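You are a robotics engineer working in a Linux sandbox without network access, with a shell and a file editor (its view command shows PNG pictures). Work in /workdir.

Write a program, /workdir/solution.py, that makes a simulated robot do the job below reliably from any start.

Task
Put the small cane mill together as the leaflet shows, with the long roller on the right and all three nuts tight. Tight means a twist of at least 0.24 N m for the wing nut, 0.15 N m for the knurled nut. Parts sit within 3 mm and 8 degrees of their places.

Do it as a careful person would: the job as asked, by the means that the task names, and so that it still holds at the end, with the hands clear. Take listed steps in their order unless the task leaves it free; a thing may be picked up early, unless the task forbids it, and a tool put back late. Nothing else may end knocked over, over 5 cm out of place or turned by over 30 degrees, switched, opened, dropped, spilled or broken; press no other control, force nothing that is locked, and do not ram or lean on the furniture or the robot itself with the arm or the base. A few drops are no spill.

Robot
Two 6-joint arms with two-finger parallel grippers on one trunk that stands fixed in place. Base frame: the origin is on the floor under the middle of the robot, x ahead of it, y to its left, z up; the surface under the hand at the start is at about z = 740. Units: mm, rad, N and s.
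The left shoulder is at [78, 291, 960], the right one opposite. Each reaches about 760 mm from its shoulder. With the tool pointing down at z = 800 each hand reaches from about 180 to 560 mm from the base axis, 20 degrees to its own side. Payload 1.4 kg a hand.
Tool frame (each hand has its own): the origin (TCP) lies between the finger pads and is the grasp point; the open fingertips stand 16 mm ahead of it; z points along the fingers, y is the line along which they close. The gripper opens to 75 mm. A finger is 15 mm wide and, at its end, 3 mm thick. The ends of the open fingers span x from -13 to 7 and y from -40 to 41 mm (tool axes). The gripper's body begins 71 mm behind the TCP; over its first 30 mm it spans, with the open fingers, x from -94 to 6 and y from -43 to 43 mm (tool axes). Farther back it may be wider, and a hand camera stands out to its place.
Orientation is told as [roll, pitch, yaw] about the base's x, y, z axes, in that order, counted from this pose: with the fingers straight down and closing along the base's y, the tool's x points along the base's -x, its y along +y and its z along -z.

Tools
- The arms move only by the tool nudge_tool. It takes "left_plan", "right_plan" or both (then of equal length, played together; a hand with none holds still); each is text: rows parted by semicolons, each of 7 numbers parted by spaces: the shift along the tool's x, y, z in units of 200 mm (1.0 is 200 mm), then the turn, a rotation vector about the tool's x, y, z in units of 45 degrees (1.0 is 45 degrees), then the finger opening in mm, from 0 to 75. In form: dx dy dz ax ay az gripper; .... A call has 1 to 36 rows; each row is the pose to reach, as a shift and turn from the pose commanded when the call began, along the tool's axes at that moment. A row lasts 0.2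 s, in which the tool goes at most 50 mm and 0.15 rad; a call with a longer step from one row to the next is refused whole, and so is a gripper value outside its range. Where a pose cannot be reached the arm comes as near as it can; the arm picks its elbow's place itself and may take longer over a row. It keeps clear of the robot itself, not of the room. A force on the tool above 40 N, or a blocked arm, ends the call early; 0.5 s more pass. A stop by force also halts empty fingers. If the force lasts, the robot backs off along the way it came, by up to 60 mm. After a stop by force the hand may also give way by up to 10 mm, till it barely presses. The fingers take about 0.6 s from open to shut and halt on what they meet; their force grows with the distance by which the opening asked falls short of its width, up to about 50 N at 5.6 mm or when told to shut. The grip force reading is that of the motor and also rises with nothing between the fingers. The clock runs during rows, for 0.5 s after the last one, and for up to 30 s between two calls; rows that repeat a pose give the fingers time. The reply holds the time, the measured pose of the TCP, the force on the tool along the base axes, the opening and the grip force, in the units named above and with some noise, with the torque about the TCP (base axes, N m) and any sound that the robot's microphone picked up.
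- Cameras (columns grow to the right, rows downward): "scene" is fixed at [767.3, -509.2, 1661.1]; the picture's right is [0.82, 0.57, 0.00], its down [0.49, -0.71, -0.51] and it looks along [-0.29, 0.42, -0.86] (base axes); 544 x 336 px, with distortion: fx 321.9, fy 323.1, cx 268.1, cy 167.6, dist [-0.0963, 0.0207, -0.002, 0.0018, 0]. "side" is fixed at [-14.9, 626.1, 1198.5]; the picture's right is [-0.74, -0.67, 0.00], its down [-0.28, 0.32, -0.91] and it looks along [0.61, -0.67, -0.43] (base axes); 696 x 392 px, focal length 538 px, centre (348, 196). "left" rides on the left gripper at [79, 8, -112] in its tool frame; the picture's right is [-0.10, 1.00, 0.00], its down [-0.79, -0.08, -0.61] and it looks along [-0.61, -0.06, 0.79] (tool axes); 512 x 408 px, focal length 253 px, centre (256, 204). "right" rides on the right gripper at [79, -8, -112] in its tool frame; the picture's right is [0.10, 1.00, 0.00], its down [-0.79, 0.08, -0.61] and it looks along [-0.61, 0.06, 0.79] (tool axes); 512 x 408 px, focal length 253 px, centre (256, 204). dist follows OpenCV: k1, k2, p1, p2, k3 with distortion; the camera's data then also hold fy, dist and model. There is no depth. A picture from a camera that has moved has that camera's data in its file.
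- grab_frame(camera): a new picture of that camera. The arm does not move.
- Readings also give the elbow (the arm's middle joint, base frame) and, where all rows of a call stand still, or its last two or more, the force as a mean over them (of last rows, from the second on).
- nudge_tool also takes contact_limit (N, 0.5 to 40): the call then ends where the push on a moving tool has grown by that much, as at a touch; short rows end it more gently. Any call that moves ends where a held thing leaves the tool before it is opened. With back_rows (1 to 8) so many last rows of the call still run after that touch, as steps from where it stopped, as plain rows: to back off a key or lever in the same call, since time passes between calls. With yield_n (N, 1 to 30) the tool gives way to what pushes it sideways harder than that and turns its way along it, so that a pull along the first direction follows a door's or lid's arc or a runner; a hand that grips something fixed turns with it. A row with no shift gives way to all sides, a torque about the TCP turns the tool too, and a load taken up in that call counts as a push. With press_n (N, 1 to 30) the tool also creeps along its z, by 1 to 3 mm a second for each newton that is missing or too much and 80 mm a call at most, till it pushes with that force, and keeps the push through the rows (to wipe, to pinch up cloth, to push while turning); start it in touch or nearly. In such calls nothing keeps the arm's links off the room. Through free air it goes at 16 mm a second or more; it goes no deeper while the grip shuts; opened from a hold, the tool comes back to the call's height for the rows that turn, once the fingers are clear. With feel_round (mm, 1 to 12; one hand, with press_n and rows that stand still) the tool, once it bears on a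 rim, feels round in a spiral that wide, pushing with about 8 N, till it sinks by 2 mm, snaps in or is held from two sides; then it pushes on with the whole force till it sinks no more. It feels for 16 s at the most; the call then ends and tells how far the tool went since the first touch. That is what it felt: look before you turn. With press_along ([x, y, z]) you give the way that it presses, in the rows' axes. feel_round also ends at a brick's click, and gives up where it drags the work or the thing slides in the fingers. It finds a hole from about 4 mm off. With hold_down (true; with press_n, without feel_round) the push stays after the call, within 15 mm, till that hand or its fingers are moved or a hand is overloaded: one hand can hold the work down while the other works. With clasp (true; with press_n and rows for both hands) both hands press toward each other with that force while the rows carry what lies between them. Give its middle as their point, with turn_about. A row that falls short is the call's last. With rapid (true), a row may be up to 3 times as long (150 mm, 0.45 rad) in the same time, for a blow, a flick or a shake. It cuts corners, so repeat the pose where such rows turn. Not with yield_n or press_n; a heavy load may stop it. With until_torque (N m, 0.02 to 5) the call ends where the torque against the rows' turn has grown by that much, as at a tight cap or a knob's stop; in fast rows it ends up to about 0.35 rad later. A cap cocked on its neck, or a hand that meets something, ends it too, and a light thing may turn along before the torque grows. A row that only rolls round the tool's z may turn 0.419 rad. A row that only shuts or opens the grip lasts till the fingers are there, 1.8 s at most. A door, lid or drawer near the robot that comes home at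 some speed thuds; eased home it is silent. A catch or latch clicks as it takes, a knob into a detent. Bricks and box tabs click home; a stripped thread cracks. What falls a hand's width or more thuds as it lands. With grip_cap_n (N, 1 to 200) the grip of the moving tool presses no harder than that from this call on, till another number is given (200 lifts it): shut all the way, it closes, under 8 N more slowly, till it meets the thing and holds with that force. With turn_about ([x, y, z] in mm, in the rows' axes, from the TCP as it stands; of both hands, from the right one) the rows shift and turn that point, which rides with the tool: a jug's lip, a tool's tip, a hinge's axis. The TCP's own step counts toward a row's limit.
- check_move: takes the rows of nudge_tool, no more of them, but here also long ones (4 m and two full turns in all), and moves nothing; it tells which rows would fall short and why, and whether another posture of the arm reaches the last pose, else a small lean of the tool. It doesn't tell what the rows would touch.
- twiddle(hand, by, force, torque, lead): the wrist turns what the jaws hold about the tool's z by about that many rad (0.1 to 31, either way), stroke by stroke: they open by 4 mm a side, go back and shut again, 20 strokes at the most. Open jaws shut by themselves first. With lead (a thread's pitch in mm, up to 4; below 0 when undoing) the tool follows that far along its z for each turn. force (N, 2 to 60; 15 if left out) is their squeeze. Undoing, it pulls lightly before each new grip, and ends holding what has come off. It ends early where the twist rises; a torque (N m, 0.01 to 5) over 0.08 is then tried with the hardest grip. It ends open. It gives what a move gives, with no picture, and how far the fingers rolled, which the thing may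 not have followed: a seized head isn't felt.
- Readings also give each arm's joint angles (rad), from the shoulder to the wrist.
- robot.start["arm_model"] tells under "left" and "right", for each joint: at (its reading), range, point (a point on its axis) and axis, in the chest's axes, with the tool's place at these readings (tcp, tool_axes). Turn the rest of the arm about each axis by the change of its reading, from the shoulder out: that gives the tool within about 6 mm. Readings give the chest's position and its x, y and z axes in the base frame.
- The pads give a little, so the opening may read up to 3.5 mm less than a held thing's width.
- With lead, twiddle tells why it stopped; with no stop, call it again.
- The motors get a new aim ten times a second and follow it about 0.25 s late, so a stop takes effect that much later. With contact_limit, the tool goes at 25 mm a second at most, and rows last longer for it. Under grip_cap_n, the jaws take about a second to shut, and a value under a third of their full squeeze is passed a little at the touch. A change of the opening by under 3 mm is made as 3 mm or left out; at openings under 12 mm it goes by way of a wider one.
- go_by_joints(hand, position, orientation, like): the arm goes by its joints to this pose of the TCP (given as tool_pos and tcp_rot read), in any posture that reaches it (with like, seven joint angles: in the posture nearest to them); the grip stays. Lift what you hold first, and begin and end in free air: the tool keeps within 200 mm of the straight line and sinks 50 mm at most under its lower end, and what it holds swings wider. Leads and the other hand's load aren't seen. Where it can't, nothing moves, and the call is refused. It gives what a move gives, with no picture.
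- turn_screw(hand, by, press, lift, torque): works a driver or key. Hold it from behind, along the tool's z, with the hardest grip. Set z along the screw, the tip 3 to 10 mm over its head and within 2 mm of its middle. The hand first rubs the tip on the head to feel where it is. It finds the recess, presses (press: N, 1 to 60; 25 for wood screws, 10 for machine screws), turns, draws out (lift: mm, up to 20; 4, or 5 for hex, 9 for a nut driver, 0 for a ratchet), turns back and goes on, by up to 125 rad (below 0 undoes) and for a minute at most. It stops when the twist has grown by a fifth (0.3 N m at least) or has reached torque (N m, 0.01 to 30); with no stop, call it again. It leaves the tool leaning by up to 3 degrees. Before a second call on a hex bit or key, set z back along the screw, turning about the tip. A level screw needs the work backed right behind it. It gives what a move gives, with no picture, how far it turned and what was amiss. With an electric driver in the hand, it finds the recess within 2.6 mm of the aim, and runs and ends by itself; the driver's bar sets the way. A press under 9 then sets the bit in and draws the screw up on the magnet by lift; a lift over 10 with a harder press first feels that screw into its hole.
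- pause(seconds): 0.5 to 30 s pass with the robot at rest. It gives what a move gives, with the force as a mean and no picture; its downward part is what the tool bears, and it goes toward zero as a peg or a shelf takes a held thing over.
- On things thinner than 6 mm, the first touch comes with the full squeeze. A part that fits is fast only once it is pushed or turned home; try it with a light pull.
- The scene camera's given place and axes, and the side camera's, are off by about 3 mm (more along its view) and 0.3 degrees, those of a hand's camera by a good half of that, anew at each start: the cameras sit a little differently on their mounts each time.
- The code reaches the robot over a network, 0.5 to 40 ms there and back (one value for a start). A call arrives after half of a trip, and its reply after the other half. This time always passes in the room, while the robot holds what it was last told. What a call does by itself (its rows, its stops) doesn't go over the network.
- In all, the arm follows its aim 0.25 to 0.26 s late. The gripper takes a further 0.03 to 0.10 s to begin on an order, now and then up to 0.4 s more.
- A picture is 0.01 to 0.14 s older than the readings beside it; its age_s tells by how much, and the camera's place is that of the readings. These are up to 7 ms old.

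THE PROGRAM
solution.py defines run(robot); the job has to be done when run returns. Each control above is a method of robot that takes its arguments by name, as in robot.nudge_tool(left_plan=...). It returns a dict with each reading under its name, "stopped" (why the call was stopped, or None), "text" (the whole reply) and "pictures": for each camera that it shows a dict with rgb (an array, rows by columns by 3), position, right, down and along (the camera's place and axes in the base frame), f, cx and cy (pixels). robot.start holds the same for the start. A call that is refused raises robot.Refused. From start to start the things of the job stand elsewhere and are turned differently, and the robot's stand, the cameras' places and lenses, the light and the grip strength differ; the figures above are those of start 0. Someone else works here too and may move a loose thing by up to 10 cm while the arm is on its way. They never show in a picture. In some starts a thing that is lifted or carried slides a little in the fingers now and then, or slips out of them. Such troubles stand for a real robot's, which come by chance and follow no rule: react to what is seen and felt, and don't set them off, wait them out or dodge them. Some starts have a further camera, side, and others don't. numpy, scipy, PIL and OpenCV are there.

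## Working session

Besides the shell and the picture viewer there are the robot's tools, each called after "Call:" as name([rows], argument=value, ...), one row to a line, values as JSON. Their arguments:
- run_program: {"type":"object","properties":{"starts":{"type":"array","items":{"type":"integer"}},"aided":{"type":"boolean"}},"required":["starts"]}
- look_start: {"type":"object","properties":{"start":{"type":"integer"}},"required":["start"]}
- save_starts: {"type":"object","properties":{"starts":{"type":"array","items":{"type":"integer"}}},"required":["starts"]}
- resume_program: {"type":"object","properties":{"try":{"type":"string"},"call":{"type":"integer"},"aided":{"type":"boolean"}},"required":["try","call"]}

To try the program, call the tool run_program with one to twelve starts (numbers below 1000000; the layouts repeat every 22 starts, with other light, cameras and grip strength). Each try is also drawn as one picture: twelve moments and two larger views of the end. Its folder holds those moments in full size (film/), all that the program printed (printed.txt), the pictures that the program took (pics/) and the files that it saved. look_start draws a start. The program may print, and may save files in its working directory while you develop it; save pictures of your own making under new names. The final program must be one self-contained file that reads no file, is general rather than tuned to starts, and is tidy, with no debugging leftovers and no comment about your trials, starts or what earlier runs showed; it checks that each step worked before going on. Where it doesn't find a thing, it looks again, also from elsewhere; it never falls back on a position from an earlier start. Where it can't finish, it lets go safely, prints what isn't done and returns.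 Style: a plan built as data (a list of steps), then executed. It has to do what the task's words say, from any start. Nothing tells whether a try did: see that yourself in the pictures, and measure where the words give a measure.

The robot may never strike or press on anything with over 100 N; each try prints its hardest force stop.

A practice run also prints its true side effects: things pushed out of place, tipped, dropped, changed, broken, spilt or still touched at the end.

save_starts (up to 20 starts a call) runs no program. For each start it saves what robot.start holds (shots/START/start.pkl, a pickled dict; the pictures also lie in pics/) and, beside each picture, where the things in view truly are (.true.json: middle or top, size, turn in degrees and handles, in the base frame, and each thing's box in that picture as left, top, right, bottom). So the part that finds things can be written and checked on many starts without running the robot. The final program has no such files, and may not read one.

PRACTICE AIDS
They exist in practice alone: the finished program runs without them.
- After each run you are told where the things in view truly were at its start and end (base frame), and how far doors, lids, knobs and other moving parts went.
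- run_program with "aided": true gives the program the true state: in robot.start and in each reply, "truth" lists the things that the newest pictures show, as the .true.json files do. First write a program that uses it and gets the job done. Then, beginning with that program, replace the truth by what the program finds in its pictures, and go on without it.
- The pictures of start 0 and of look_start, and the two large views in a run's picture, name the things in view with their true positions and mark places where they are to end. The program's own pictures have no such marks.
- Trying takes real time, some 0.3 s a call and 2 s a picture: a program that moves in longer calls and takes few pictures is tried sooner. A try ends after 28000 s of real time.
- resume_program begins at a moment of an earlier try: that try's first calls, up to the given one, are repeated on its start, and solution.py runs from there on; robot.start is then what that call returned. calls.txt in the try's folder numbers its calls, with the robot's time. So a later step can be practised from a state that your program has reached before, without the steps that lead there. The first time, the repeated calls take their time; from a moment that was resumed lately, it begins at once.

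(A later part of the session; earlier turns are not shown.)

```bash
cd /workdir && cat src/00_head.py src/10_geometry.py src/20_shapes.py
```

```text
"""Assemble the small cane mill with two soft arms and their hand cameras.

The arms' readings are several millimetres and degrees off, so everything is placed by sight:
edge models of the mill, its parts and the fingers are fitted to the hand cameras' pictures, and
one Kalman filter holds where the things and the hands are.  The job itself is the list PLAN at
the end of this file.  Units are mm, rad, N and s; torques are in N m.
"""
import itertools
from collections import namedtuple

import cv2
import numpy as np
from scipy.spatial import ConvexHull, cKDTree
from scipy.spatial.transform import Rotation

TABLE = 740.0
UP = np.array([0.0, 0.0, 1.0])
FINGERS_DOWN = np.diag([-1.0, 1.0, -1.0])
NIB = np.array([1.5, 0, 15.8])
SHOULDER = np.eye(6)[1]
QUARTER = np.pi / 2
DEG = np.pi / 180


class Trouble(Exception):
    """A step did not work out."""


# ---------------------------------------------------------------------------------- geometry

def rot(vector):
    return cv2.Rodrigues(np.array(vector, float))[0]


def rotvec(R):
    return Rotation.from_matrix(R[:3, :3]).as_rotvec()


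def rot_z(angle):
    return rot([0, 0, angle])


def pose(position=(0, 0, 0), R=np.eye(3)):
    T = np.eye(4)
    T[:3, :3], T[:3, 3] = R, position
    return T


def flat_pose(x=0.0, y=0.0, z=0.0, yaw=0.0):
    return pose((x, y, z), rot_z(yaw))


def inverse(T):
    return pose(-T[:3, :3].T @ T[:3, 3], T[:3, :3].T)


def apply(T, points):
    return np.asarray(points) @ T[:3, :3].T + T[:3, 3]


def shifted(T, shift):
    return pose(T[:3, 3] + shift, T[:3, :3])


def between(A, B, share):
    """The pose that lies this share of the way from A to B."""
    turn = rotvec(B[:3, :3] @ A[:3, :3].T)
    return pose(A[:3, 3] + share * (B[:3, 3] - A[:3, 3]), rot(share * turn) @ A[:3, :3])


def unit(v):
    return v / np.maximum(np.linalg.norm(v, axis=-1, keepdims=True), 1e-9)


def wrap(angle, period=2 * np.pi):
    return (angle + period / 2) % period - period / 2


def yaw_of(T):
    return np.arctan2(T[1, 0] - T[0, 1], T[0, 0] + T[1, 1])


def lean_of(T):
    return np.arccos(np.clip(T[2, 2], -1, 1))


def twists(axes, points):
    """Columns (velocity at the origin, spin) of turns about these axes through these points."""
    return np.vstack([np.cross(points, axes).T, np.transpose(axes)])


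def adjoint(T):
    """Maps a small shift and turn in T's own axes to a twist in the base frame."""
    return np.hstack([np.vstack([T[:3, :3], np.zeros((3, 3))]), twists(T[:3, :3].T, T[:3, 3])])


def tool_axes(heading, tilt):
    """The tool pointing down, then tilted so that the fingers lead towards this heading."""
    return rot_z(heading) @ rot([0, -tilt, 0]) @ FINGERS_DOWN


class Linkage:
    """Kinematics of one arm, in closed form."""

    LOW = np.array([-2.583, -1.535, 0.035, -1.535, 0.035, -2.059])
    HIGH = np.array([3.019, 2.059, 3.054, 1.535, 3.106, 2.059])
    UPPER, FORE, WRIST, TOOL = 264.0, np.array([245.0, 0, 60]), 74.0, np.array([-44, 0, -166.3])

    def __init__(self, side):
        self.sign = 1.0 if side == 'right' else -1.0
        self.foot = np.array([60.0, -300 * self.sign, 960])

    def chain(self, q):
        """The tool's pose, and a point on each joint's axis and that axis."""
        s = self.sign
        turret = rot_z(s * q[0])
        upper, fore, wrist = (turret @ rot([0, a, 0]) for a in np.cumsum(q[1:4] - [0, QUARTER, QUARTER]))
        shoulder = self.foot + 20 * turret[:, 0]
        elbow = shoulder + self.UPPER * upper[:, 2]
        pitch = elbow + fore @ self.FORE
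        centre = pitch - self.WRIST * wrist[:, 2]
        hand = wrist @ rot([s * (QUARTER - q[4]), 0, 0]) @ rot_z(-s * q[5])
        points = np.array([self.foot, shoulder, elbow, pitch, centre, centre])
        axes = np.array([s * UP, *[turret[:, 1]] * 3, -s * wrist[:, 0], -s * hand[:, 2]])
        return pose(centre + hand @ self.TOOL, hand @ FINGERS_DOWN), points, axes

    def forward(self, q):
        return self.chain(q)[0]

    def jacobian(self, q, point):
        """How this point, carried by the tool, shifts and how the tool turns with each joint."""
        _, points, axes = self.chain(q)
        return np.vstack([np.cross(axes, point - points).T, axes.T])

    def solve(self, T):
        """Joint angles for a tool pose; the elbow comes out straight where it is out of reach."""
        s = self.sign
        hand = T[:3, :3] @ FINGERS_DOWN
        centre = T[:3, 3] - hand @ self.TOOL - self.foot
        bearing = np.arctan2(centre[1], centre[0])
        M = rot_z(-bearing) @ hand
        pitch = np.arctan2(M[0, 2], M[2, 2])
        out = np.hypot(*centre[:2]) - 20 + self.WRIST * np.sin(pitch)
        up = centre[2] + self.WRIST * np.cos(pitch)
        a, b = self.UPPER, np.linalg.norm(self.FORE)
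        bend = np.arccos(np.clip((out ** 2 + up ** 2 - a * a - b * b) / (2 * a * b), -1, 1))
        shoulder = np.arctan2(out, up) - np.arctan2(b * np.sin(bend), a + b * np.cos(bend))
        elbow = bend + np.arctan2(self.FORE[2], self.FORE[0])
        return np.array([s * bearing, shoulder, elbow, pitch - shoulder - elbow + np.pi,
                         QUARTER + s * np.arcsin(np.clip(M[1, 2], -1, 1)), -s * np.arctan2(M[1, 0], M[1, 1])])

    def room(self, q):
        """How far the joints are from their ends and from a stretched elbow."""
        return min((q - self.LOW).min(), (self.HIGH - q).min(), q[2] - 0.5)


# ------------------------------------------------------------------------------------ shapes

class Shape:
    """A rigid body as a union of convex solids, with the edges that show on it."""

    def __init__(self, spacing=1.0):
        self.spacing = spacing
        self.solids, self.colours, self.creases, self.flanks = [], [], [], []
        self.colour = None

    def paint(self, colour):
        self.colour = colour
        return self

    def solid(self, points):
        self.solids.append(np.asarray(points, float))
        self.colours.append(self.colour)
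        return self

    def steps(self, length):
        count = max(1, round(length / self.spacing))
        return (np.arange(count) + 0.5) / count

    def crease(self, points, tangents, face_a, face_b):
        self.creases.append(np.stack(np.broadcast_arrays(points, tangents, face_a, face_b), 1))

    def line(self, a, b, face_a, face_b):
        a, b = np.array(a, float), np.array(b, float)
        self.crease(a + self.steps(np.linalg.norm(b - a))[:, None] * (b - a), unit(b - a), face_a, face_b)

    def circle(self, radius, centre, slope, facing):
        angle = 2 * np.pi * self.steps(2 * np.pi * radius)
        out = np.c_[np.cos(angle), np.sin(angle), 0 * angle]
        side = facing * UP if slope is None else unit(out + slope * UP)
        self.crease(centre + radius * out, np.cross(UP, out), side, facing * UP)

    def prism(self, outline, z0, z1, frame=np.eye(4)):
        """The outline is convex and runs anticlockwise."""
        low, high = (apply(frame, [(x, y, z) for x, y in outline]) for z in (z0, z1))
        top = frame[:3, 2]
        side = unit(np.cross(low - np.roll(low, 1, 0), top))
        for i in range(len(outline)):
            self.line(high[i - 1], high[i], side[i], top)
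            self.line(low[i - 1], low[i], side[i], -top)
            self.line(low[i - 1], high[i - 1], side[i - 1], side[i])
        return self.solid(np.r_[low, high])

    def box(self, xs, ys, z0, z1):
        (x0, x1), (y0, y1) = sorted(xs), sorted(ys)
        return self.prism([(x0, y0), (x1, y0), (x1, y1), (x0, y1)], z0, z1)

    def lathe(self, profile, at=(0, 0)):
        """A convex turned body; the profile lists (height, radius) from the bottom up."""
        ring = [(np.cos(a), np.sin(a)) for a in np.arange(20) * np.pi / 10]
        slopes = []
        for (z0, r0), (z1, r1) in zip(profile, profile[1:]):
            t = self.steps(z1 - z0)
            slopes.append((r0 - r1) / (z1 - z0))
            self.flanks.append(np.stack(np.broadcast_arrays(*at, z0 + t * (z1 - z0), r0 + t * (r1 - r0), slopes[-1]), 1))
        for end, facing in ((0, -1), (-1, 1)):
            self.circle(profile[end][1], np.r_[at, profile[end][0]], slopes[end], facing)
        return self.solid([(at[0] + r * c, at[1] + r * s, z) for z, r in profile for c, s in ring])

    def rod(self, radius, z0, z1, at=(0, 0)):
        return self.lathe([(z0, radius), (z1, radius)], at)

    def hole(self, radius, z, at=(0, 0)):
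        self.circle(radius, np.r_[at, z], None, 1)
        return self

    def square_hole(self, half, z):
        corners = [(half, half, z), (-half, half, z), (-half, -half, z), (half, -half, z)]
        for i in range(4):
            self.line(corners[i - 1], corners[i], UP, UP)
        return self

    def finish(self):
        """Works out the solids' planes and skin, and drops the edges that are buried or flush."""
        hulls = [ConvexHull(points) for points in self.solids]
        planes = [np.unique(hull.equations.round(4), axis=0) for hull in hulls]
        self.planes = np.vstack(planes).astype(np.float32)
        self.first = np.cumsum([0] + [len(p) for p in planes[:-1]])
        corners = np.vstack(self.solids)
        self.low, self.high = corners.min(0), corners.max(0)
        self.centre = (self.low + self.high) / 2
        self.radius = np.linalg.norm(corners - self.centre, axis=1).max()
        self.girth = np.linalg.norm(corners[:, :2], axis=1).max()
        skin = np.vstack([cover(hull.points[face]) for hull in hulls for face in hull.simplices])
        self.skin = thinned(skin, 2 + self.spacing)
        self.skin = self.skin[self.depth(self.skin) > -0.5]
        self.flanks = np.vstack([np.zeros((0, 5)), *self.flanks])
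        self.creases = np.vstack([np.zeros((0, 4, 3)), *self.creases])
        points, tangents, face_a, face_b = self.creases.transpose(1, 0, 2)
        across = unit(np.cross(tangents, face_a))
        filled = sum(self.depth(points + 0.6 * (np.cos(a) * face_a + np.sin(a) * across)) < 0
                     for a in (np.arange(12) + 0.5) * np.pi / 6)
        drawn = (face_a * face_b).sum(1) > 0.999
        self.creases = self.creases[drawn | ((filled != 6) & (filled < 11))]
        return self

    def probes(self):
        """Points spread through the body, by colour."""
        probes = {}
        for solid, colour in zip(self.solids, self.colours):
            hull = ConvexHull(solid.mean(0) + 0.75 * (solid - solid.mean(0)))
            probes.setdefault(colour, []).extend(np.vstack([cover(hull.points[face]) for face in hull.simplices]))
        return {colour: thinned(np.array(points), 2 + np.sqrt(len(self.skin)) / 4) for colour, points in probes.items()}

    def depth(self, points):
        """About the distance of each point from the body; negative inside it."""
        return np.maximum.reduceat(points @ self.planes[:, :3].T + self.planes[:, 3], self.first, axis=1).min(1)

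    def gap(self, points, reach):
        """The least distance of the points from the body, as far as it is under the reach."""
        near = points[((points > self.low - reach) & (points < self.high + reach)).all(1)]
        return self.depth(near.astype(np.float32)).min(initial=reach)

    def hides(self, points, eye, grow=-0.25):
        """Which of the points this body, grown by so much, hides from the eye."""
        hidden = np.zeros(len(points), bool)
        rays, centre = unit(points - eye), self.centre - eye
        near = np.flatnonzero(centre @ centre - (rays @ centre) ** 2 < (self.radius + 2 * abs(grow)) ** 2)
        if len(near):
            start = (self.planes[:, :3] @ eye + self.planes[:, 3] - grow).astype(np.float32)
            rate = (points[near] - eye).astype(np.float32) @ self.planes[:, :3].T
            cross = -start / np.where(rate == 0, 1e-9, rate)
            enter = np.maximum.reduceat(np.where(rate < 0, cross, 0), self.first, axis=1)
            leave = np.minimum.reduceat(np.where(rate >= 0, cross, 1), self.first, axis=1)
            hidden[near] = (enter < leave).any(1)
        return hidden

    def edges(self, eye):
        """Points and tangents of the creases and outlines that face the eye."""
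        points, tangents, face_a, face_b = self.creases.transpose(1, 0, 2)
        sight = unit(eye - points)
        facing = np.maximum((sight * face_a).sum(1), (sight * face_b).sum(1)) > 0.04
        found = [(points[facing], tangents[facing])]
        x, y, z, radius, slope = self.flanks.T
        grazing = (radius - slope * (eye[2] - z)) / np.hypot(eye[0] - x, eye[1] - y)
        shows = abs(grazing) < 0.95
        for side in (1, -1):
            angle = np.arctan2(eye[1] - y, eye[0] - x) + side * np.arccos(np.clip(grazing, -1, 1))
            out = np.c_[np.cos(angle), np.sin(angle), 0 * angle]
            found.append(((np.c_[x, y, z] + radius[:, None] * out)[shows], unit(UP - slope[:, None] * out)[shows]))
        return tuple(np.vstack(each) for each in zip(*found))


def cover(triangle, spacing=2.5):
    """Points all over a triangle."""
    a, b, c = min((np.roll(triangle, k, 0) for k in range(3)), key=lambda t: np.linalg.norm(t[1] - t[2]))
    along = np.linspace(0, 1, int(np.linalg.norm(b - a) / spacing) + 2)[:, None, None]
    across = np.linspace(0, 1, int(np.linalg.norm(c - b) / spacing) + 2)[:, None]
    return (a + along * (b - a + across * (c - b))).reshape(-1, 3)


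def thinned(points, spacing):
    return points[np.unique(np.round(points / spacing) @ [1, 1e3, 1e6], return_index=True)[1]]


def both(half):
    return -half, half


def mill_shape():
    """The bolted base: x points away from its spout and the origin lies on the table."""
    s = Shape(2.5).paint('green')
    s.box(both(49.1), both(114.4), 0, 8.1).box(both(35.3), both(103.1), 8.1, 39.5)
    s.box((32.4, 35.9), both(63.8), 39.5, 47).box((-83.3, -35.3), both(31.3), 24.8, 39.6)
    s.box((-83.8, -80.2), both(31.8), 39.6, 47.2).rod(18.5, 39.6, 48.2, (-59.1, 0)).hole(15.05, 48.2, (-59.1, 0))
    for k in both(1):
        s.box(both(35.9), (60.3 * k, 63.8 * k), 39.5, 47).box((-35.9, -32.4), (28.2 * k, 63.8 * k), 39.5, 47)
        s.box((-83.8, -35.9), (28.2 * k, 31.8 * k), 39.6, 47.2)
        s.rod(13.9, 39.5, 51.3, (0, 24 * k)).hole(9.35, 51.3, (0, 24 * k))
        s.lathe([(39.5, 14), (118.2, 10.8)], (0, 85.1 * k))
    for k in both(1):
        s.paint('steel').rod(3.9, 118.2, 142.7, (0, 85.1 * k))
    return s


def roller_shape(square_top):
    s = Shape(1.5).paint('steel').rod(5.5, 0, 14).rod(21.8, 14, 69).rod(5.5, 69, 83.4)
    return s.box(both(4.1), both(4.1), 83.4, square_top)


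def plate_shape():
    s = Shape(1.5).paint('green').box(both(100), both(16), 0, 10)
    for k in both(1):
        s.hole(6.3, 10, (24 * k, 0)).hole(4.45, 10, (85.1 * k, 0))
    return s


def gear_shape():
    s = Shape().paint('red').rod(19.65, 0, 8.2).box(both(8.5), both(8.5), 8.2, 18.1).square_hole(4.8, 18.1)
    for k in range(12):
        s.prism([(18.65, -3.2), (27.1, -0.8), (27.1, 0.8), (18.65, 3.2)], 0, 8.2, flat_pose(yaw=k * np.pi / 6))
    return s


def crank_shape():
    s = Shape(1.5).paint('black').box(both(10), both(10), 0, 13.2).square_hole(5.4, 13.2)
    s.box((10, 111.2), both(5.5), 0, 9.3)
    return s.paint('wood').lathe([(9.3, 6.6), (22, 11.2), (47, 11.2), (59, 8)], (102.1, 0))


def wing_nut_shape():
    s = Shape().paint('steel').lathe([(0, 9.0), (10.6, 7.6)]).hole(4, 10.6)
    for yaw in (0, np.pi):
        s.prism([(7, 0.9), (14.1, 8), (18.15, 13.8), (18, 20.5), (11.9, 20.6), (7, 10.6)], -1.8, 1.8,
                pose(R=rot_z(yaw) @ rot([QUARTER, 0, 0])))
    return s


def rest_shape():
    s = Shape(2).paint('wood')
    for k in both(1):
        s.box((54.4 * k, 65.9 * k), both(29.6), 0, 12)
    return s


# Sections through a finger of the shut gripper, from the tip back: z, near x, far x, inner y, outer y.
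FINGER = [(15.8, 5.7, -2.8, 0.05, 2.45), (3.8, 5.9, -14.7, 0.05, 4.6), (-12.7, 6.1, -29.3, 0.85, 7.5),
          (-36.3, 6.4, -51.3, 2.5, 17.1), (-50, 6.6, -91, 3.4, 22.7), (-66, 6.6, -91, 3.4, 25)]


def finger_shape(side):
    """The finger on this side of the tool's y; its edges are the outline that the hand camera sees."""
    s = Shape(1.5)
    rings = np.array([[(far, side * inner, z), (near, side * outer, z), (near, side * inner, z), (far, side * outer, z)]
                      for z, near, far, inner, outer in FINGER])
    for a, b in zip(rings, rings[1:]):
        s.solid(np.r_[a, b])
    for a, b in zip(rings, rings[1:4]):
        for corner in (0, 1):
            s.line(a[corner], b[corner], (1, 0, 0), (1, 0, 0))
    return s.solid(list(itertools.product((-92, 7), (-22 * side, 25 * side), (-72, -62))))


def palm_shape():
    """The gripper's body and the wrist motor behind it."""
    s = Shape(4)
    for xs, ys, zs in (((-94, 7), 43, (-95, -71)), ((-74, -12), 30, (-140, -95)), ((-135, -14), 31, (-200, -136))):
        s.solid(list(itertools.product(xs, both(ys), zs)))
    return s


def camera_shape():
    """The hand camera and its stalk, in the tool's axes."""
    s = Shape(3).solid(list(itertools.product((74, 108), both(22), (-144, -110))))
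    return s.solid(list(itertools.product((-14, 74), both(14), (-136, -120))))


SHAPES = {
    'mill': mill_shape(),
    'strainer': Shape().paint('steel').rod(14.5, 0, 27).lathe([(27, 14.5), (30, 11.5)]),
    'bush': Shape().paint('brass').rod(8.45, 0, 10.7).rod(12.9, 10.7, 20).hole(7.3, 20),
    'short roller': roller_shape(102),
    'long roller': roller_shape(113.8).rod(2.75, 113.8, 127),
    'plate': plate_shape(),
    'wing nut': wing_nut_shape(),
    'gear': gear_shape(),
    'crank': crank_shape(),
    'knurled nut': Shape().paint('brass').rod(12.7, 0.7, 14).hole(3, 14),
    'block': Shape(3).paint('wood').box(both(70), both(30), 0, 22),
    'rest': rest_shape(),
    'finger -': finger_shape(-1),
    'finger +': finger_shape(1),
    'palm': palm_shape(),
    'camera': camera_shape(),
}
for shape in SHAPES.values():
    shape.finish()
```

```bash
cd /workdir && cat src/30_sight.py src/40_belief.py
```

```text
# ------------------------------------------------------------------------------------- sight

def bench(spacing):
    """A grid of points on the part of the table that the arms can reach."""
    points = np.stack(np.meshgrid(np.arange(260, 760, spacing), np.arange(-620, 620, spacing), TABLE), -1).reshape(-1, 3)
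    return points[np.hypot(points[:, 0] - 60, abs(points[:, 1]) - 300) < 740]


class Picture:
    """One picture of a hand camera, with the measurements that model fitting needs."""

    BINS = 8

    def __init__(self, data, camera):
        self.camera, self.rgb = camera, data['rgb']
        self.focal, self.middle = data['f'], np.array([data['cx'], data['cy']]) - 0.5
        self.size = np.array(self.rgb.shape[1::-1])
        self.tones = cv2.GaussianBlur((255 * (self.rgb / 255) ** 0.6).astype(np.float32), (0, 0), 0.6)
        gx, gy = (cv2.Sobel(self.tones, -1, *order, scale=1 / 8) for order in ((1, 0), (0, 1)))
        xx, xy, yy = ((a * b).sum(2) for a, b in ((gx, gx), (gx, gy), (gy, gy)))
        power = xx + yy + 1e-3
        self.faint = max(4.0, 2.5 * float(np.sqrt(np.median(power))))
        self.slopes = [((xx * c * c + 2 * xy * c * s + yy * s * s) / power) ** 4 * power / (power + self.faint ** 2)
                       for a in np.arange(self.BINS) * np.pi / self.BINS for c, s in [(float(np.cos(a)), float(np.sin(a)))]]
        self.tensor = cv2.GaussianBlur(np.dstack([xx, 2 * xy, yy]), (0, 0), 1.0)
        self.spreads = {}
        self.fix()

    def fix(self):
        """Takes over where the camera is now believed to be."""
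        self.pose = self.camera.pose
        self.eye = self.pose[:3, 3]

    def project(self, points):
        seen = (points - self.eye) @ self.pose[:3, :3]
        return self.focal * seen[..., :2] / np.maximum(seen[..., 2:], 1) + self.middle, seen

    def holds(self, pixels, seen, border=3):
        return (seen[..., 2] > 20) & (pixels > border).all(-1) & (pixels < self.size - 1 - border).all(-1)

    def flow(self, points):
        """The points' pixels, and how these move as the points do."""
        pixels, seen = self.project(points)
        across, along = self.pose[:3, :2].T, self.pose[:3, 2]
        return pixels, (self.focal * across - (pixels - self.middle)[:, :, None] * along) / seen[:, 2, None, None]

    def outline(self, shape, T):
        """The pixels that a shape covers."""
        mask = np.zeros(self.rgb.shape[:2], np.uint8)
        for solid in shape.solids:
            pixels, seen = self.project(apply(T, solid))
            if seen[:, 2].min() > 5:
                cv2.fillConvexPoly(mask, cv2.convexHull((pixels * 16).astype(np.int32)), 1, shift=4)
        return mask

    def colours(self, hidden):
        """Maps of how much each pixel speaks for each colour, judged against the table's own."""
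        logs = np.log(cv2.GaussianBlur(self.rgb.astype(np.float32), (0, 0), 0.7) + 6)
        tints = logs[..., [0, 2, 1]] - logs[..., 1:2] * np.float32([1, 1, 0])
        spots, seen = self.project(bench(20))
        column, row = spots[self.holds(spots, seen)].astype(int).T
        red, blue, light = np.moveaxis(tints - np.median(tints[row, column][~hidden[row, column]], 0), 2, 0)
        grey = (red > -0.2) & (red < 0.08 - 0.2 * blue) & (blue > -0.3)
        brass = (blue < -0.25) & (red > 0.05) & (red < 0.1 - 0.33 * blue)
        classes = {'green': red < -0.25, 'red': (red > 0.45) & (blue > -0.4), 'brass': brass,
                   'wood': (red > 0.08) & (red < 0.4) & ~brass, 'black': (abs(red) < 0.2) & (light < -1.05),
                   'steel': grey & (light > -1.7) & (light < np.where(blue > 0.12, 0.05, -0.4))}
        bare = (np.hypot(red, blue) < 0.1) & (light > -0.4)
        return {name: np.where(match, 1, np.where(bare | (light > -1.2), -1, -0.2)).astype(np.float32) * ~hidden
                for name, match in classes.items()}

    def sample(self, chart, spots, offsets):
        """The chart's values at each spot plus each offset; zero outside the picture."""
        lens = np.array([[self.focal, 0, self.middle[0]], [0, self.focal, self.middle[1]], [0, 0, 1]]) @ self.pose[:3, :3].T
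        x, y, z = np.float32(lens @ (spots - self.eye).T)[:, None] + np.float32(lens @ offsets.T)[:, :, None]
        z = np.maximum(z, 1)
        return cv2.remap(chart, x / z, y / z, cv2.INTER_NEAREST)

    def agreement(self, pixels, normals, slack):
        """How much each pixel looks like an edge with its normal, give or take so many pixels."""
        if slack not in self.spreads:
            disc = cv2.getStructuringElement(cv2.MORPH_ELLIPSE, (2 * slack - 1,) * 2)
            self.spreads[slack] = np.stack([cv2.GaussianBlur(cv2.dilate(s, disc), (0, 0), 0.5 * slack) for s in self.slopes])
        bins = np.round(np.arctan2(normals[:, 1], normals[:, 0]) * self.BINS / np.pi).astype(int) % self.BINS
        spots = np.clip(pixels + 0.5, 0, self.size - 1).astype(np.int32)
        return self.spreads[slack][bins, spots[..., 1], spots[..., 0]]

    def nearest_edges(self, pixels, normals, reach):
        """The offset along each normal to the likeliest edge, and how clear that edge is."""
        offsets = np.arange(-reach - 1, reach + 1.01, 0.5)
        line = 0
        for step in (-1, 0, 1):
            spots = (pixels + step * normals[:, ::-1] * [1, -1])[:, None] + offsets[:, None] * normals[:, None]
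            line = line + cv2.remap(self.tones, spots.astype(np.float32), None, cv2.INTER_CUBIC,
                                    borderMode=cv2.BORDER_REPLICATE) / 3
        slope, offsets = np.linalg.norm(line[:, 2:] - line[:, :-2], axis=2), offsets[2:-2]
        trio = slope[:, :-2], slope[:, 1:-1], slope[:, 2:]
        score = ((trio[1] > trio[0]) & (trio[1] >= trio[2])) * np.sqrt(trio[1]) * np.exp(-(offsets / reach) ** 2)
        rows, best = np.arange(len(pixels)), score.argmax(1)
        a, b, c = (part[rows, best] for part in trio)
        peak = score[rows, best] > 0
        found = offsets[best] + peak * 0.25 * (c - a) / np.maximum(2 * b - a - c, 1e-6)
        tensor = cv2.remap(self.tensor, np.float32(pixels + found[:, None] * normals)[None], None, cv2.INTER_LINEAR)[0]
        straight = (tensor * normals[:, [0, 0, 1]] * normals[:, [0, 1, 1]]).sum(1) / (tensor[:, 0] + tensor[:, 2] + 1e-3)
        return found, peak * np.minimum(straight / 0.9, 1) ** 3 * b ** 4 / (b ** 4 + self.faint ** 4)


Fit = namedtuple('Fit', 'pose spread share count')


class Fitter:
    """Fits the edges of one shape to one picture; screens are the (shape, pose) that may hide it."""

    MOST = 260
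    SIZE_ERROR = 0.4

    def __init__(self, picture, shape, screens):
        self.picture, self.shape, self.screens = picture, shape, screens
        self.random = np.random.default_rng(0)

    def visible(self, T):
        """The edge points in plain view at this pose, about evenly spread over the picture."""
        picture, eye = self.picture, apply(inverse(T), self.picture.eye)
        points, tangents = self.shape.edges(eye)
        pixels, seen = picture.project(apply(T, points))
        stride = self.shape.spacing * picture.focal / np.maximum(seen[:, 2], 1)
        stride *= np.linalg.norm(np.cross(tangents, unit(points - eye)), axis=1)
        weight = np.cumsum(np.minimum(stride / 1.5, 1) * picture.holds(pixels, seen))
        keep = np.flatnonzero(np.diff(np.floor(weight * min(1, 3 * self.MOST / weight.max(initial=1))), prepend=0))
        keep = keep[~self.shape.hides(points[keep], eye)]
        for shape, S in self.screens:
            back = inverse(S)
            keep = keep[~shape.hides(apply(back @ T, points[keep]), apply(back, picture.eye), 0.8)]
        keep = keep[np.linspace(0, len(keep) - 1, min(len(keep), self.MOST)).astype(int)]
        return points[keep], tangents[keep]

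    def linearise(self, T, points, tangents):
        """Pixels, edge normals, and how the pixels move with a small change of the pose."""
        pixels, flow = self.picture.flow(apply(T, points))
        flow = flow @ T[:3, :3]
        normals = unit(np.einsum('nij,nj->ni', flow, tangents))[:, ::-1] * [1, -1]
        return pixels, normals, np.concatenate([flow, np.cross(points[:, None], flow)], 2)

    def fit(self, guess, spread, widest=np.inf):
        """The likeliest pose near the guess, whose error has this covariance; None if too little shows.

        The search keeps within about the widest number of pixels.
        """
        root, z = np.linalg.cholesky(spread), np.zeros(6)

        def at(z):
            change = root @ z
            return guess @ pose(change[:3], rot(change[3:]))

        edges = self.visible(guess)
        for slack, sweep in ((4, widest), (2, 5), (1, 2)):
            if len(edges[0]) < 25:
                return None
            pixels, normals, motion = self.linearise(at(z), *(part[::2] for part in edges))
            motion = motion @ root
            power, ways = np.linalg.eigh(np.einsum('nij,nik->jk', motion, motion) / len(motion))
            if power[-1] > (0.5 * slack) ** 2:
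                draws = self.random.normal(size=(int(min(4000, 300 + 400 * power[-1] / slack ** 2)), 6))
                draws[0] = 0
                draws = draws / np.sqrt(1 / 1.4 ** 2 + np.maximum(power, 0) / sweep ** 2) @ ways.T
                moved = pixels + (draws @ motion.reshape(-1, 6).T).reshape(len(draws), -1, 2)
                score = self.picture.agreement(moved, normals, slack).mean(1) - 0.003 * ((z + draws) ** 2).sum(1)
                z = z + draws[score.argmax()]
                edges = self.visible(at(z))
        if len(edges[0]) < 25:
            return None
        for reach in (3, 2, 2):
            pixels, normals, motion = self.linearise(at(z), *edges)
            offsets, clear = self.picture.nearest_edges(pixels, normals, reach)
            rows = np.einsum('ni,nij->nj', normals, motion)
            swell = ((edges[0] - self.shape.centre) * rows[:, :3]).sum(1) * self.SIZE_ERROR / self.shape.radius
            rows, step = np.c_[rows @ root, swell], np.zeros(7)
            for scale in (reach / 2, reach / 3, reach / 4, reach / 4):
                weights = clear / (1 + ((offsets - rows @ step) / scale) ** 2) * 4 / (1 + len(rows) / 80)
                information = np.eye(7) + rows.T @ (rows * weights[:, None])
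                step = np.linalg.solve(information, rows.T @ (weights * offsets) - np.r_[z, 0])
            z = z + step[:6]
        share = (clear * np.exp(-((offsets - rows @ step) / 0.8) ** 2)).mean() - 0.002 * z @ z
        return Fit(at(z), root @ np.linalg.inv(information)[:6, :6] @ root.T, share, len(rows))


# ------------------------------------------------------------------------------------ belief

class Belief:
    """A Kalman filter over the errors of all frames."""

    SIZE = 200

    def __init__(self):
        self.spread = np.zeros((self.SIZE, self.SIZE))
        self.frames, self.used = [], 0

    def enrol(self, frame, sigmas):
        slot = slice(self.used, self.used + len(sigmas))
        self.used = slot.stop
        self.frames.append(frame)
        self.forget(slot, sigmas)
        return slot

    def forget(self, slot, sigmas):
        self.spread[slot], self.spread[:, slot] = 0, 0
        self.loosen(slot, sigmas)

    def loosen(self, slot, sigmas):
        """Adds errors of these sizes or, given a matrix, along its columns."""
        root = np.diag(sigmas) if np.ndim(sigmas) == 1 else sigmas
        self.spread[slot, slot] += root @ root.T

    def transform(self, slot, rows):
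        """The errors in this slot become these combinations of all errors."""
        self.spread[slot] = rows @ self.spread
        self.spread[:, slot] = self.spread @ rows.T

    def relation(self, frame, other):
        """How the errors move one frame against another (or the room), in the first one's axes."""
        return adjoint(inverse(frame.pose)) @ (frame.jacobian() - (other.jacobian() if other else 0))

    def observe(self, frame, other, relative, before, after):
        """Takes in a frame's pose against another, whose covariance a measurement shrank from before to after."""
        gain = np.linalg.solve(before, self.relation(frame, other) @ self.spread).T
        self.spread -= gain @ (before - after) @ gain.T
        self.spread = (self.spread + self.spread.T) / 2
        start = inverse(other.pose) @ frame.pose
        miss = difference(start, relative)
        goal = self.relation(frame, other) @ gain @ miss
        for _ in range(3):
            change = gain @ miss
            for each in self.frames:
                each.correct(change[each.slot])
            miss = goal - difference(start, inverse(other.pose) @ frame.pose)


def difference(A, B):
    """The shift and turn from pose A to pose B, in A's axes."""
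    D = inverse(A) @ B
    return np.r_[D[:3, 3], rotvec(D)]


class Frame:
    """An uncertain pose that rides on a parent frame, or stands in the room."""

    def __init__(self, belief, parent, local, sigmas):
        self.belief, self.parent, self.local = belief, parent, local
        self.slot = belief.enrol(self, sigmas)

    @property
    def pose(self):
        return self.parent.pose @ self.local if self.parent else self.local

    @property
    def position(self):
        return self.pose[:3, 3]

    def jacobian(self):
        J = self.parent.jacobian() if self.parent else np.zeros((6, Belief.SIZE))
        J[:, self.slot] += adjoint(self.pose)
        return J

    def correct(self, change):
        self.local = self.local @ pose(change[:3], rot(change[3:]))

    def put(self, parent, local, sigmas):
        self.parent, self.local = parent, local
        self.belief.forget(self.slot, sigmas)

    def hand_to(self, parent, sigmas):
        """From now on it rides on another parent; the change jolts it by so much."""
        self.belief.transform(self.slot, self.belief.relation(self, parent))
        self.parent, self.local = parent, inverse(parent.pose) @ self.pose if parent else self.pose
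        self.belief.loosen(self.slot, sigmas)


class Thing(Frame):
    """A body with a shape."""

    def __init__(self, belief, kind, parent=None, local=np.eye(4), sigmas=(0,) * 6):
        super().__init__(belief, parent, local, sigmas)
        self.kind, self.shape = kind, SHAPES[kind]
```

```bash
cd /workdir && cat src/50_arm.py src/60_world.py
```

```text
# -------------------------------------------------------------------------------------- arms

class Arm(Frame):
    """One arm: moves it in spite of its soft, sticky joints, and estimates where its tool truly is.

    The true pose is the read one with constant joint offsets, a misplaced foot, and a stray
    error that changes with the posture.
    """

    STIFFNESS = np.array([80.0, 80, 80, 10, 10, 10])
    FRICTION = np.array([0.007, 0.013, 0.016, 0.017, 0.017, 0.014])
    SAG = np.array([0, -0.004, -0.003, 0, 0, 0])
    FLEX = 1 / 12
    STRAY = np.array([4, 4, 4, 0.008, 0.008, 0.008])
    RUN_UP = np.array([0.011, -0.02, -0.018, 0.038, 0.028, 0.025])
    JOINTS = [0, 1, 3, 4, 5, 6]

    def __init__(self, robot, belief, side):
        self.robot, self.belief, self.side, self.linkage = robot, belief, side, Linkage(side)
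        self.errors = np.zeros(18)
        self.slot = belief.enrol(self, [*[0.02] * 3, *[0.045] * 3, *[8] * 3, *[0.01] * 3, *self.STRAY])
        self.held, self.weight = None, 0.0
        self.trail, self.doubt, self.eased_at = np.zeros(6), np.zeros((7, 7)), np.zeros(6)
        self.fingers = [Thing(belief, kind, self) for kind in ('finger -', 'finger +')]
        self.parts = [*self.fingers, Thing(belief, 'palm', self), Thing(belief, 'camera', self)]
        self.read(robot.start)
        self.aim, self.seen_at, self.seen_lead, self.grip = self.q, self.q, 0, self.opening
        data = robot.start['pictures'][side]
        axes = Rotation.from_matrix(np.transpose([data['right'], data['down'], data['along']])).as_matrix()
        mount = inverse(self.linkage.forward(self.q)) @ pose(data['position'], axes)
        self.camera = Frame(belief, self, mount, [1.8] * 3 + [0.003] * 3)

    def read(self, reply):
        def value(name):
            return np.array(reply[f'{self.side}_{name}'], float)

        axes = Rotation.from_euler('xyz', value('tcp_rot')).as_matrix() @ FINGERS_DOWN
        self.q = self.linkage.solve(pose(value('tool_pos'), axes))
        self.opening, self.force, self.moment = float(value('opening')), value('force'), value('moment')
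        for finger, side in zip(self.fingers, both(0.5)):
            finger.local = pose((0, side * self.opening, 0))

    # where the tool truly is

    def fade(self, q):
        """How much of the stray error that was last seen still holds at this posture."""
        return np.exp(-np.linalg.norm(q - self.seen_at) ** 2 / 2)

    def true_pose(self, q):
        offsets, foot, stray = self.errors.reshape(3, 6)
        T, stray = self.linkage.forward(q + offsets), stray * self.fade(q)
        position = T[:3, 3] + foot[:3] + np.cross(foot[3:], T[:3, 3] - self.linkage.foot) + stray[:3]
        return pose(position, rot(foot[3:] + stray[3:]) @ T[:3, :3])

    @property
    def bent(self):
        """The joint angles with the links' flexing taken off."""
        return self.q - self.FLEX * (self.aim - self.q)

    @property
    def pose(self):
        return self.true_pose(self.bent)

    def jacobian(self):
        T, points, axes = self.linkage.chain(self.q + self.errors[:6])
        J = np.zeros((6, Belief.SIZE))
        J[:, self.slot] = np.hstack([twists(axes, points), adjoint(pose(self.linkage.foot)), adjoint(pose(T[:3, 3]))])
        return J

    def correct(self, change):
        self.errors = self.errors + change

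    def catch_up(self):
        """Lets the stray error grow uncertain by the way that the arm has gone since."""
        slot, fade = slice(self.slot.stop - 6, self.slot.stop), self.fade(self.bent)
        self.errors[12:] *= fade
        self.belief.transform(slot, fade * np.eye(Belief.SIZE)[slot])
        change = 2 * np.linalg.norm(self.bent - self.seen_at) + 3 * np.linalg.norm(self.aim - self.q - self.seen_lead)
        self.belief.loosen(slot, self.STRAY * min(1.2, 0.08 + change))
        self.seen_at, self.seen_lead = self.bent, self.aim - self.q

    def posture(self, T):
        """The joint angles to be read when the tool truly stands at this pose."""
        asked = T
        for _ in range(3):
            q = self.linkage.solve(asked) - self.errors[:6]
            asked = self.linkage.forward(q + self.errors[:6]) @ inverse(self.true_pose(q)) @ T
        return self.linkage.solve(asked) - self.errors[:6]

    # moving

    def effort(self, force=(0, 0, 0), torque=(0, 0, 0), point=None, q=None):
        """How far the joints' aims must lead for the tool to exert this force and torque."""
        q = self.q if q is None else q
        J = self.linkage.jacobian(q, self.linkage.forward(q)[:3, 3] + (0 if point is None else point - self.position))
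        return (J[:3].T @ force / 1000 + J[3:].T @ torque) / self.STIFFNESS

    def send(self, aims, grip=None, **options):
        """Plays the joint aims as rows; returns why that was stopped, if it was."""
        self.grip = self.grip if grip is None else float(np.clip(grip, 0, 75))
        rows, last = [], self.aim
        for aim in aims:
            step = difference(self.linkage.forward(last), self.linkage.forward(aim))
            count = int(max(np.linalg.norm(step[:3]) / 40, np.linalg.norm(step[3:]) / 0.125)) + 1
            rows.extend(np.linspace(last, aim, count + 1)[1:])
            last = aim
        for first in range(0, len(rows), 36):
            start, batch = self.linkage.forward(self.aim), rows[first:first + 36]
            steps = (difference(start, self.linkage.forward(aim)) / np.repeat([200, np.pi / 4], 3) for aim in batch)
            plan = ';'.join(' '.join(f'{value:.6f}' for value in (*step, self.grip)) for step in steps)
            reply = self.robot.nudge_tool(**{self.side + '_plan': plan}, **options)
            self.aim = batch[-1]
            self.read(reply)
            if reply['stopped'] or any('out of reach' in key for key in reply):
                self.jump(self.q)
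                return reply['stopped'] or 'out of reach'
        return None

    def jump(self, q):
        """Goes by the joints, which also makes the commanded pose known again."""
        T, like = self.linkage.forward(q), np.zeros(7)
        like[self.JOINTS] = q
        angles = Rotation.from_matrix(T[:3, :3] @ FINGERS_DOWN).as_euler('xyz')
        self.read(self.robot.go_by_joints(hand=self.side, position=T[:3, 3].tolist(), orientation=angles.tolist(),
                                          like=like.tolist()))
        self.aim = q

    def lead(self, q, way):
        """The aim that drags the joints through this posture, each in its way from -1 to 1."""
        load = self.effort(self.weight * UP, q=q)
        friction = self.FRICTION + 0.15 * abs(load) + 3 * abs(self.effort(UP, q=q)) * SHOULDER
        return q + self.SAG + load + way * friction

    def follow(self, postures, grip=None):
        """Goes through the postures, one for each row, and comes to rest with slack joints."""
        ways = np.clip(np.diff([self.q, *postures], axis=0) / 0.001, -1, 1)
        aims = [self.lead(q, way) for q, way in zip(postures, ways)]
        self.move(aims + aims[-1:] * 2 + [self.lead(postures[-1], 0)], grip)

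    def move(self, aims, grip=None):
        stop = self.send(aims, grip)
        if stop:
            raise Trouble(f'the {self.side} arm was stopped: {stop}')

    def line(self, start, goal, pace):
        """Postures along the straight way between two true poses, this many millimetres apart."""
        step = difference(start, goal)
        count = int(max(np.linalg.norm(step[:3]), 280 * np.linalg.norm(step[3:])) / pace) + 2
        return [self.posture(between(start, goal, share)) for share in np.linspace(0, 1, count + 1)[1:]]

    def glide(self, goal, pace=6):
        self.follow(self.line(self.pose, goal, pace))

    def lift(self, height):
        """Goes straight up by at least about this much."""
        goal, sag = shifted(self.pose, height * UP), 0
        for _ in range(3):
            self.glide(shifted(goal, sag * UP), 4)
            sag += goal[2, 3] - self.position[2]
            if goal[2, 3] - self.position[2] < 6:
                return
        raise Trouble(f'the {self.side} hand does not come up')

    def bear(self, weight):
        """Takes a load on or off."""
        self.weight = weight
        self.doubt[6], self.doubt[:, 6] = 0, 0
        self.doubt[6, 6] = (0.2 * weight) ** 2

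    def relax(self):
        """Lets the joints go slack where they are."""
        for _ in range(1 + (abs(self.aim - self.lead(self.q, 0)).max() > 0.08)):
            self.move(np.linspace(self.aim, self.lead(self.bent + self.FLEX * (self.lead(self.q, 0) - self.q), 0), 4)[1:])

    def ease(self, goal):
        """Comes down on a true pose precisely: from a little above, every joint always turning the same way."""
        q = self.posture(goal)
        q = q + self.FLEX * (self.lead(q, 0) - q)
        back = self.RUN_UP.copy()
        J = self.linkage.jacobian(q, goal[:3, 3])[:2]
        back[4] *= -np.sign(J[:, 4] @ J[:, 0])
        way = -np.sign(back)
        start = [self.lead(each, np.sign(q + back - self.q)) for each in np.linspace(self.q, q + back, 3)[1:]]
        final = [self.lead(q + share * back, way) + self.trail for share in (1, 0.5, 0)]
        self.move(start + start[-1:] + final + final[-1:] * 3 + [self.lead(q, 0)])
        self.adapt(q)

    def adapt(self, q):
        """Learns from how far an easing missed this posture how the joints trail and what the load weighs."""
        self.doubt[:6, :6] += np.eye(6) * min(0.006, 0.0012 + 0.01 * np.linalg.norm(q - self.eased_at)) ** 2
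        causes = np.c_[np.eye(6), self.effort(UP)]
        gain = self.doubt @ causes.T @ np.linalg.inv(causes @ self.doubt @ causes.T + 0.002 ** 2 * np.eye(6))
        change = gain @ np.clip(q - self.q, -0.025, 0.025)
        self.trail, self.weight = np.clip(self.trail + change[:6], -0.02, 0.02), self.weight + change[6]
        self.doubt, self.eased_at = self.doubt - gain @ causes @ self.doubt, q

    def set_grip(self, opening, **options):
        self.send([self.aim] * 3, opening, **options)


# ------------------------------------------------------------------------------------- world

# How each kind of thing stands: its heights over the table, and the turn after which it looks the same.
Stance = namedtuple('Stance', 'heights period')
STANCES = {
    'mill': Stance([0], 4 * QUARTER), 'plate': Stance([12, 0], 2 * QUARTER), 'crank': Stance([0], 4 * QUARTER),
    'gear': Stance([0], QUARTER), 'long roller': Stance([8], QUARTER), 'short roller': Stance([8], QUARTER),
    'block': Stance([0], 2 * QUARTER), 'rest': Stance([0], 2 * QUARTER), 'bush': Stance([0], 0),
    'knurled nut': Stance([0], 0), 'strainer': Stance([0], 0), 'wing nut': Stance([0], 2 * QUARTER),
}
LOOKALIKES = [{'bush', 'knurled nut'}, {'long roller', 'short roller'}, {'strainer', 'wing nut'}]
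NUDGE = np.array([3, 3, 1, 0.02, 0.02, 0.15])
SLIP = np.array([2.5, 0.2, 2.5, 0.01, 0.08, 0.02])
Find = namedtuple('Find', 'merit kind pose')


def standing(position=3.0, yaw=0.1):
    """The uncertainty of something that stands on the table."""
    return np.array([position, position, 0.25, 0.003, 0.003, yaw])


def yaws(kind, step):
    period = STANCES[kind].period
    return np.linspace(0, period, max(1, round(period / step)), endpoint=False)


class World:
    """What is known of the table and the hands, kept up to date by pictures."""

    GRAIN = np.diag(np.square([0.08] * 3 + [0.0015] * 3))
    LIKELY, SURE = 0.22, 0.34

    def __init__(self, robot):
        self.robot, self.belief = robot, Belief()
        self.left, self.right = self.arms = [Arm(robot, self.belief, side) for side in ('left', 'right')]
        self.things, self.lost = [], []

    def all(self, kind):
        return [thing for thing in self.things if thing.kind == kind]

    def fitter(self, picture, shape, but=None):
        bodies = picture.hands + [(thing.shape, thing.pose) for thing in self.things if thing is not but]
        return Fitter(picture, shape, bodies)

    def shoot(self, arm):
        """A new picture from this arm's camera."""
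        arm.catch_up()
        picture = Picture(self.robot.grab_frame(camera=arm.side)['pictures'][arm.side], arm.camera)
        picture.hands = []
        if not arm.held:
            for finger in arm.fingers:
                self.sight(picture, finger)
        self.refresh(picture)
        return picture

    def refresh(self, picture):
        picture.fix()
        picture.hands = [(part.shape, part.pose) for arm in self.arms for part in arm.parts
                         if part.kind != 'camera' or arm.camera is not picture.camera]

    def match(self, picture, thing, widest=np.inf):
        """Fits a thing to the picture where it is expected; also returns how uncertain that was."""
        rows = self.belief.relation(thing, picture.camera)
        spread = rows @ self.belief.spread @ rows.T + self.GRAIN
        return self.fitter(picture, thing.shape, thing).fit(thing.pose, spread, widest), spread

    def learn(self, picture, thing, fit, spread):
        if fit and fit.share > self.LIKELY:
            self.belief.observe(thing, picture.camera, inverse(picture.pose) @ fit.pose, spread, fit.spread)
            self.refresh(picture) if picture.hands else picture.fix()
        return fit

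    def sight(self, picture, thing, widest=np.inf):
        """Learns from a thing's edges if they are there; returns the fit, or None if too little shows."""
        return self.learn(picture, thing, *self.match(picture, thing, widest))

    def track(self, picture, thing, jolt, learn=True):
        """Like sight, but the thing may have been moved along the jolt's columns since it was last seen."""
        steady, spread = self.match(picture, thing)
        moved = steady and self.fitter(picture, thing.shape, thing).fit(thing.pose, spread + jolt @ jolt.T)
        if moved and moved.share > max(self.SURE, steady.share + 0.15):
            print('MOVED', thing.kind, round(steady.share, 2), round(moved.share, 2), difference(thing.pose, moved.pose))
            self.belief.loosen(thing.slot, jolt)
            return self.learn(picture, thing, moved, spread + jolt @ jolt.T), True
        return self.learn(picture, thing, steady, spread) if learn else steady, False

    def doubt_depth(self, thing):
        """A held thing's own camera cannot well tell how far off it is."""
        sight = unit(apply(inverse(thing.pose), thing.parent.camera.position) - thing.shape.centre)
        self.belief.loosen(thing.slot, np.r_[1.2 * sight, 0, 0, 0][:, None])

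    def look(self, arm, *things, settled=True):
        """Takes a picture and learns from it, last about these things; returns how well each matched."""
        picture, shares = self.shoot(arm), []
        for thing in self.things:
            if thing not in things and not isinstance(thing.parent, Arm):
                self.sight(picture, thing)
        for thing in things:
            if thing.parent is arm:
                slip = adjoint(inverse(thing.local) @ pose(NIB)) * SLIP
                if not settled:
                    self.belief.loosen(thing.slot, np.c_[slip / 8, np.diag([0.3] * 3 + [0.005] * 3)])
                fit, slipped = self.track(picture, thing, slip, not settled)
                if slipped or not settled:
                    self.doubt_depth(thing)
            elif isinstance(thing.parent, Arm):
                self.belief.loosen(thing.slot, [0.1] * 3 + [0.002] * 3)
                fit = self.sight(picture, thing)
            else:
                fit, _ = self.track(picture, thing, np.diag(NUDGE))
            shares.append(round(float(fit.share), 2) if fit else None)
        return shares

    # finding things

    def votes(self, kind, pictures):
        """The poses at which this kind's colours best show in the pictures, each with its score."""
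        shape, charts = SHAPES[kind], []
        for picture in pictures:
            hidden = sum(picture.outline(*body) for body in self.fitter(picture, None).screens)
            charts.append(picture.colours(cv2.dilate(hidden, np.ones((3, 3))) > 0))
        probes = shape.probes()
        colour, points = next(iter(probes.items()))
        heart = {colour: points[np.argsort(np.linalg.norm(points - points[:, 2].mean() * UP, axis=1))[:6]]}

        def vote(spots, yaw, probes):
            evidence = np.vstack([picture.sample(chart[colour], spots, points @ rot_z(-yaw))
                                  for picture, chart in zip(pictures, charts) for colour, points in probes.items()])
            return evidence.sum(0) / (abs(evidence).sum(0) + 0.5 * len(evidence) / len(pictures))

        found = []
        for height in STANCES[kind].heights:
            spots = bench(max(3, shape.radius / 25)) + height * UP
            spots = np.vstack([part[vote(part, 0, heart) > 0] for part in np.array_split(spots, 4)])[:20000]
            if not len(spots):
                continue
            turns = yaws(kind, 8 / shape.girth)
            scores = np.array([vote(spots, yaw, probes) for yaw in turns])
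            best, turn = scores.max(0), turns[scores.argmax(0)]
            for _ in range(5):
                k = best.argmax()
                if best[k] > 0.05:
                    found.append((best[k], flat_pose(*spots[k], turn[k])))
                best[np.linalg.norm(spots - spots[k], axis=1) < 0.8 * shape.girth] = -1
        return found

    def find_mill(self, picture):
        """Looks for the mill's base, which then tells every later picture where its camera is."""
        mill = self.lost[0] if self.lost else Thing(self.belief, 'mill')
        for _, guess in self.votes('mill', [picture])[:2]:
            mill.put(None, guess, standing(25, 0.15))
            fit = self.sight(picture, mill, 8)
            if fit and fit.share > self.SURE:
                self.things, self.lost = [mill], []
                return True
        self.lost = [mill]
        return False

    def judge(self, kind, guess, pictures):
        """Fits a thing of this kind near the guess; returns how well its edges match, and its pose."""
        shape = SHAPES[kind]
        fitters = [self.fitter(picture, shape) for picture in pictures]
        fitters.sort(key=lambda fitter: -len(fitter.visible(guess)[0]) / np.linalg.norm(fitter.picture.eye - guess[:3, 3]))
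        turns = yaws(kind, 15 * DEG) if shape.girth < 40 else [0]
        spread = np.diag(np.square(standing(3.5, 0.12 if shape.girth < 40 else 0.05)))
        fits = [fitters[0].fit(guess @ flat_pose(yaw=turn), spread) for turn in turns]
        fits = [max(fits, key=lambda fit: fit.share if fit else 0)]
        if not fits[0]:
            return 0, guess
        fits += filter(None, (fitter.fit(fits[0].pose, np.diag(np.square(standing(2, 0.05)))) for fitter in fitters[1:3]))
        return np.average([fit.share for fit in fits], weights=[fit.count for fit in fits]), fits[0].pose

    def search(self, wanted, pictures):
        """Looks for the wanted kinds in the pictures, the big ones first; returns those not found."""
        wanted = list(wanted)
        for kind in STANCES:
            rivals = next((group for group in LOOKALIKES if kind in group), {kind})
            if kind not in wanted:
                continue
            finds = [Find(share + 0.2 * vote, rival, T) for rival in sorted(rivals) for vote, guess in self.votes(rival, pictures)
                     for share, T in [self.judge(rival, guess, pictures)] if share > self.SURE + 0.05]
            taken = []
            for find in sorted(finds, key=lambda find: -find.merit):
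                if all(np.linalg.norm(find.pose[:2, 3] - T[:2, 3]) > 1.6 * SHAPES[find.kind].girth for T in taken):
                    taken.append(find.pose)
                    if find.kind in wanted:
                        wanted.remove(find.kind)
                        self.admit(find.kind, find.pose)
        return wanted

    def admit(self, kind, T):
        thing = next((thing for thing in self.lost if thing.kind == kind), None)
        if thing:
            self.lost.remove(thing)
        thing = thing or Thing(self.belief, kind)
        thing.put(None, flat_pose(*T[:3, 3], yaw_of(T)), standing())
        self.things.append(thing)
```

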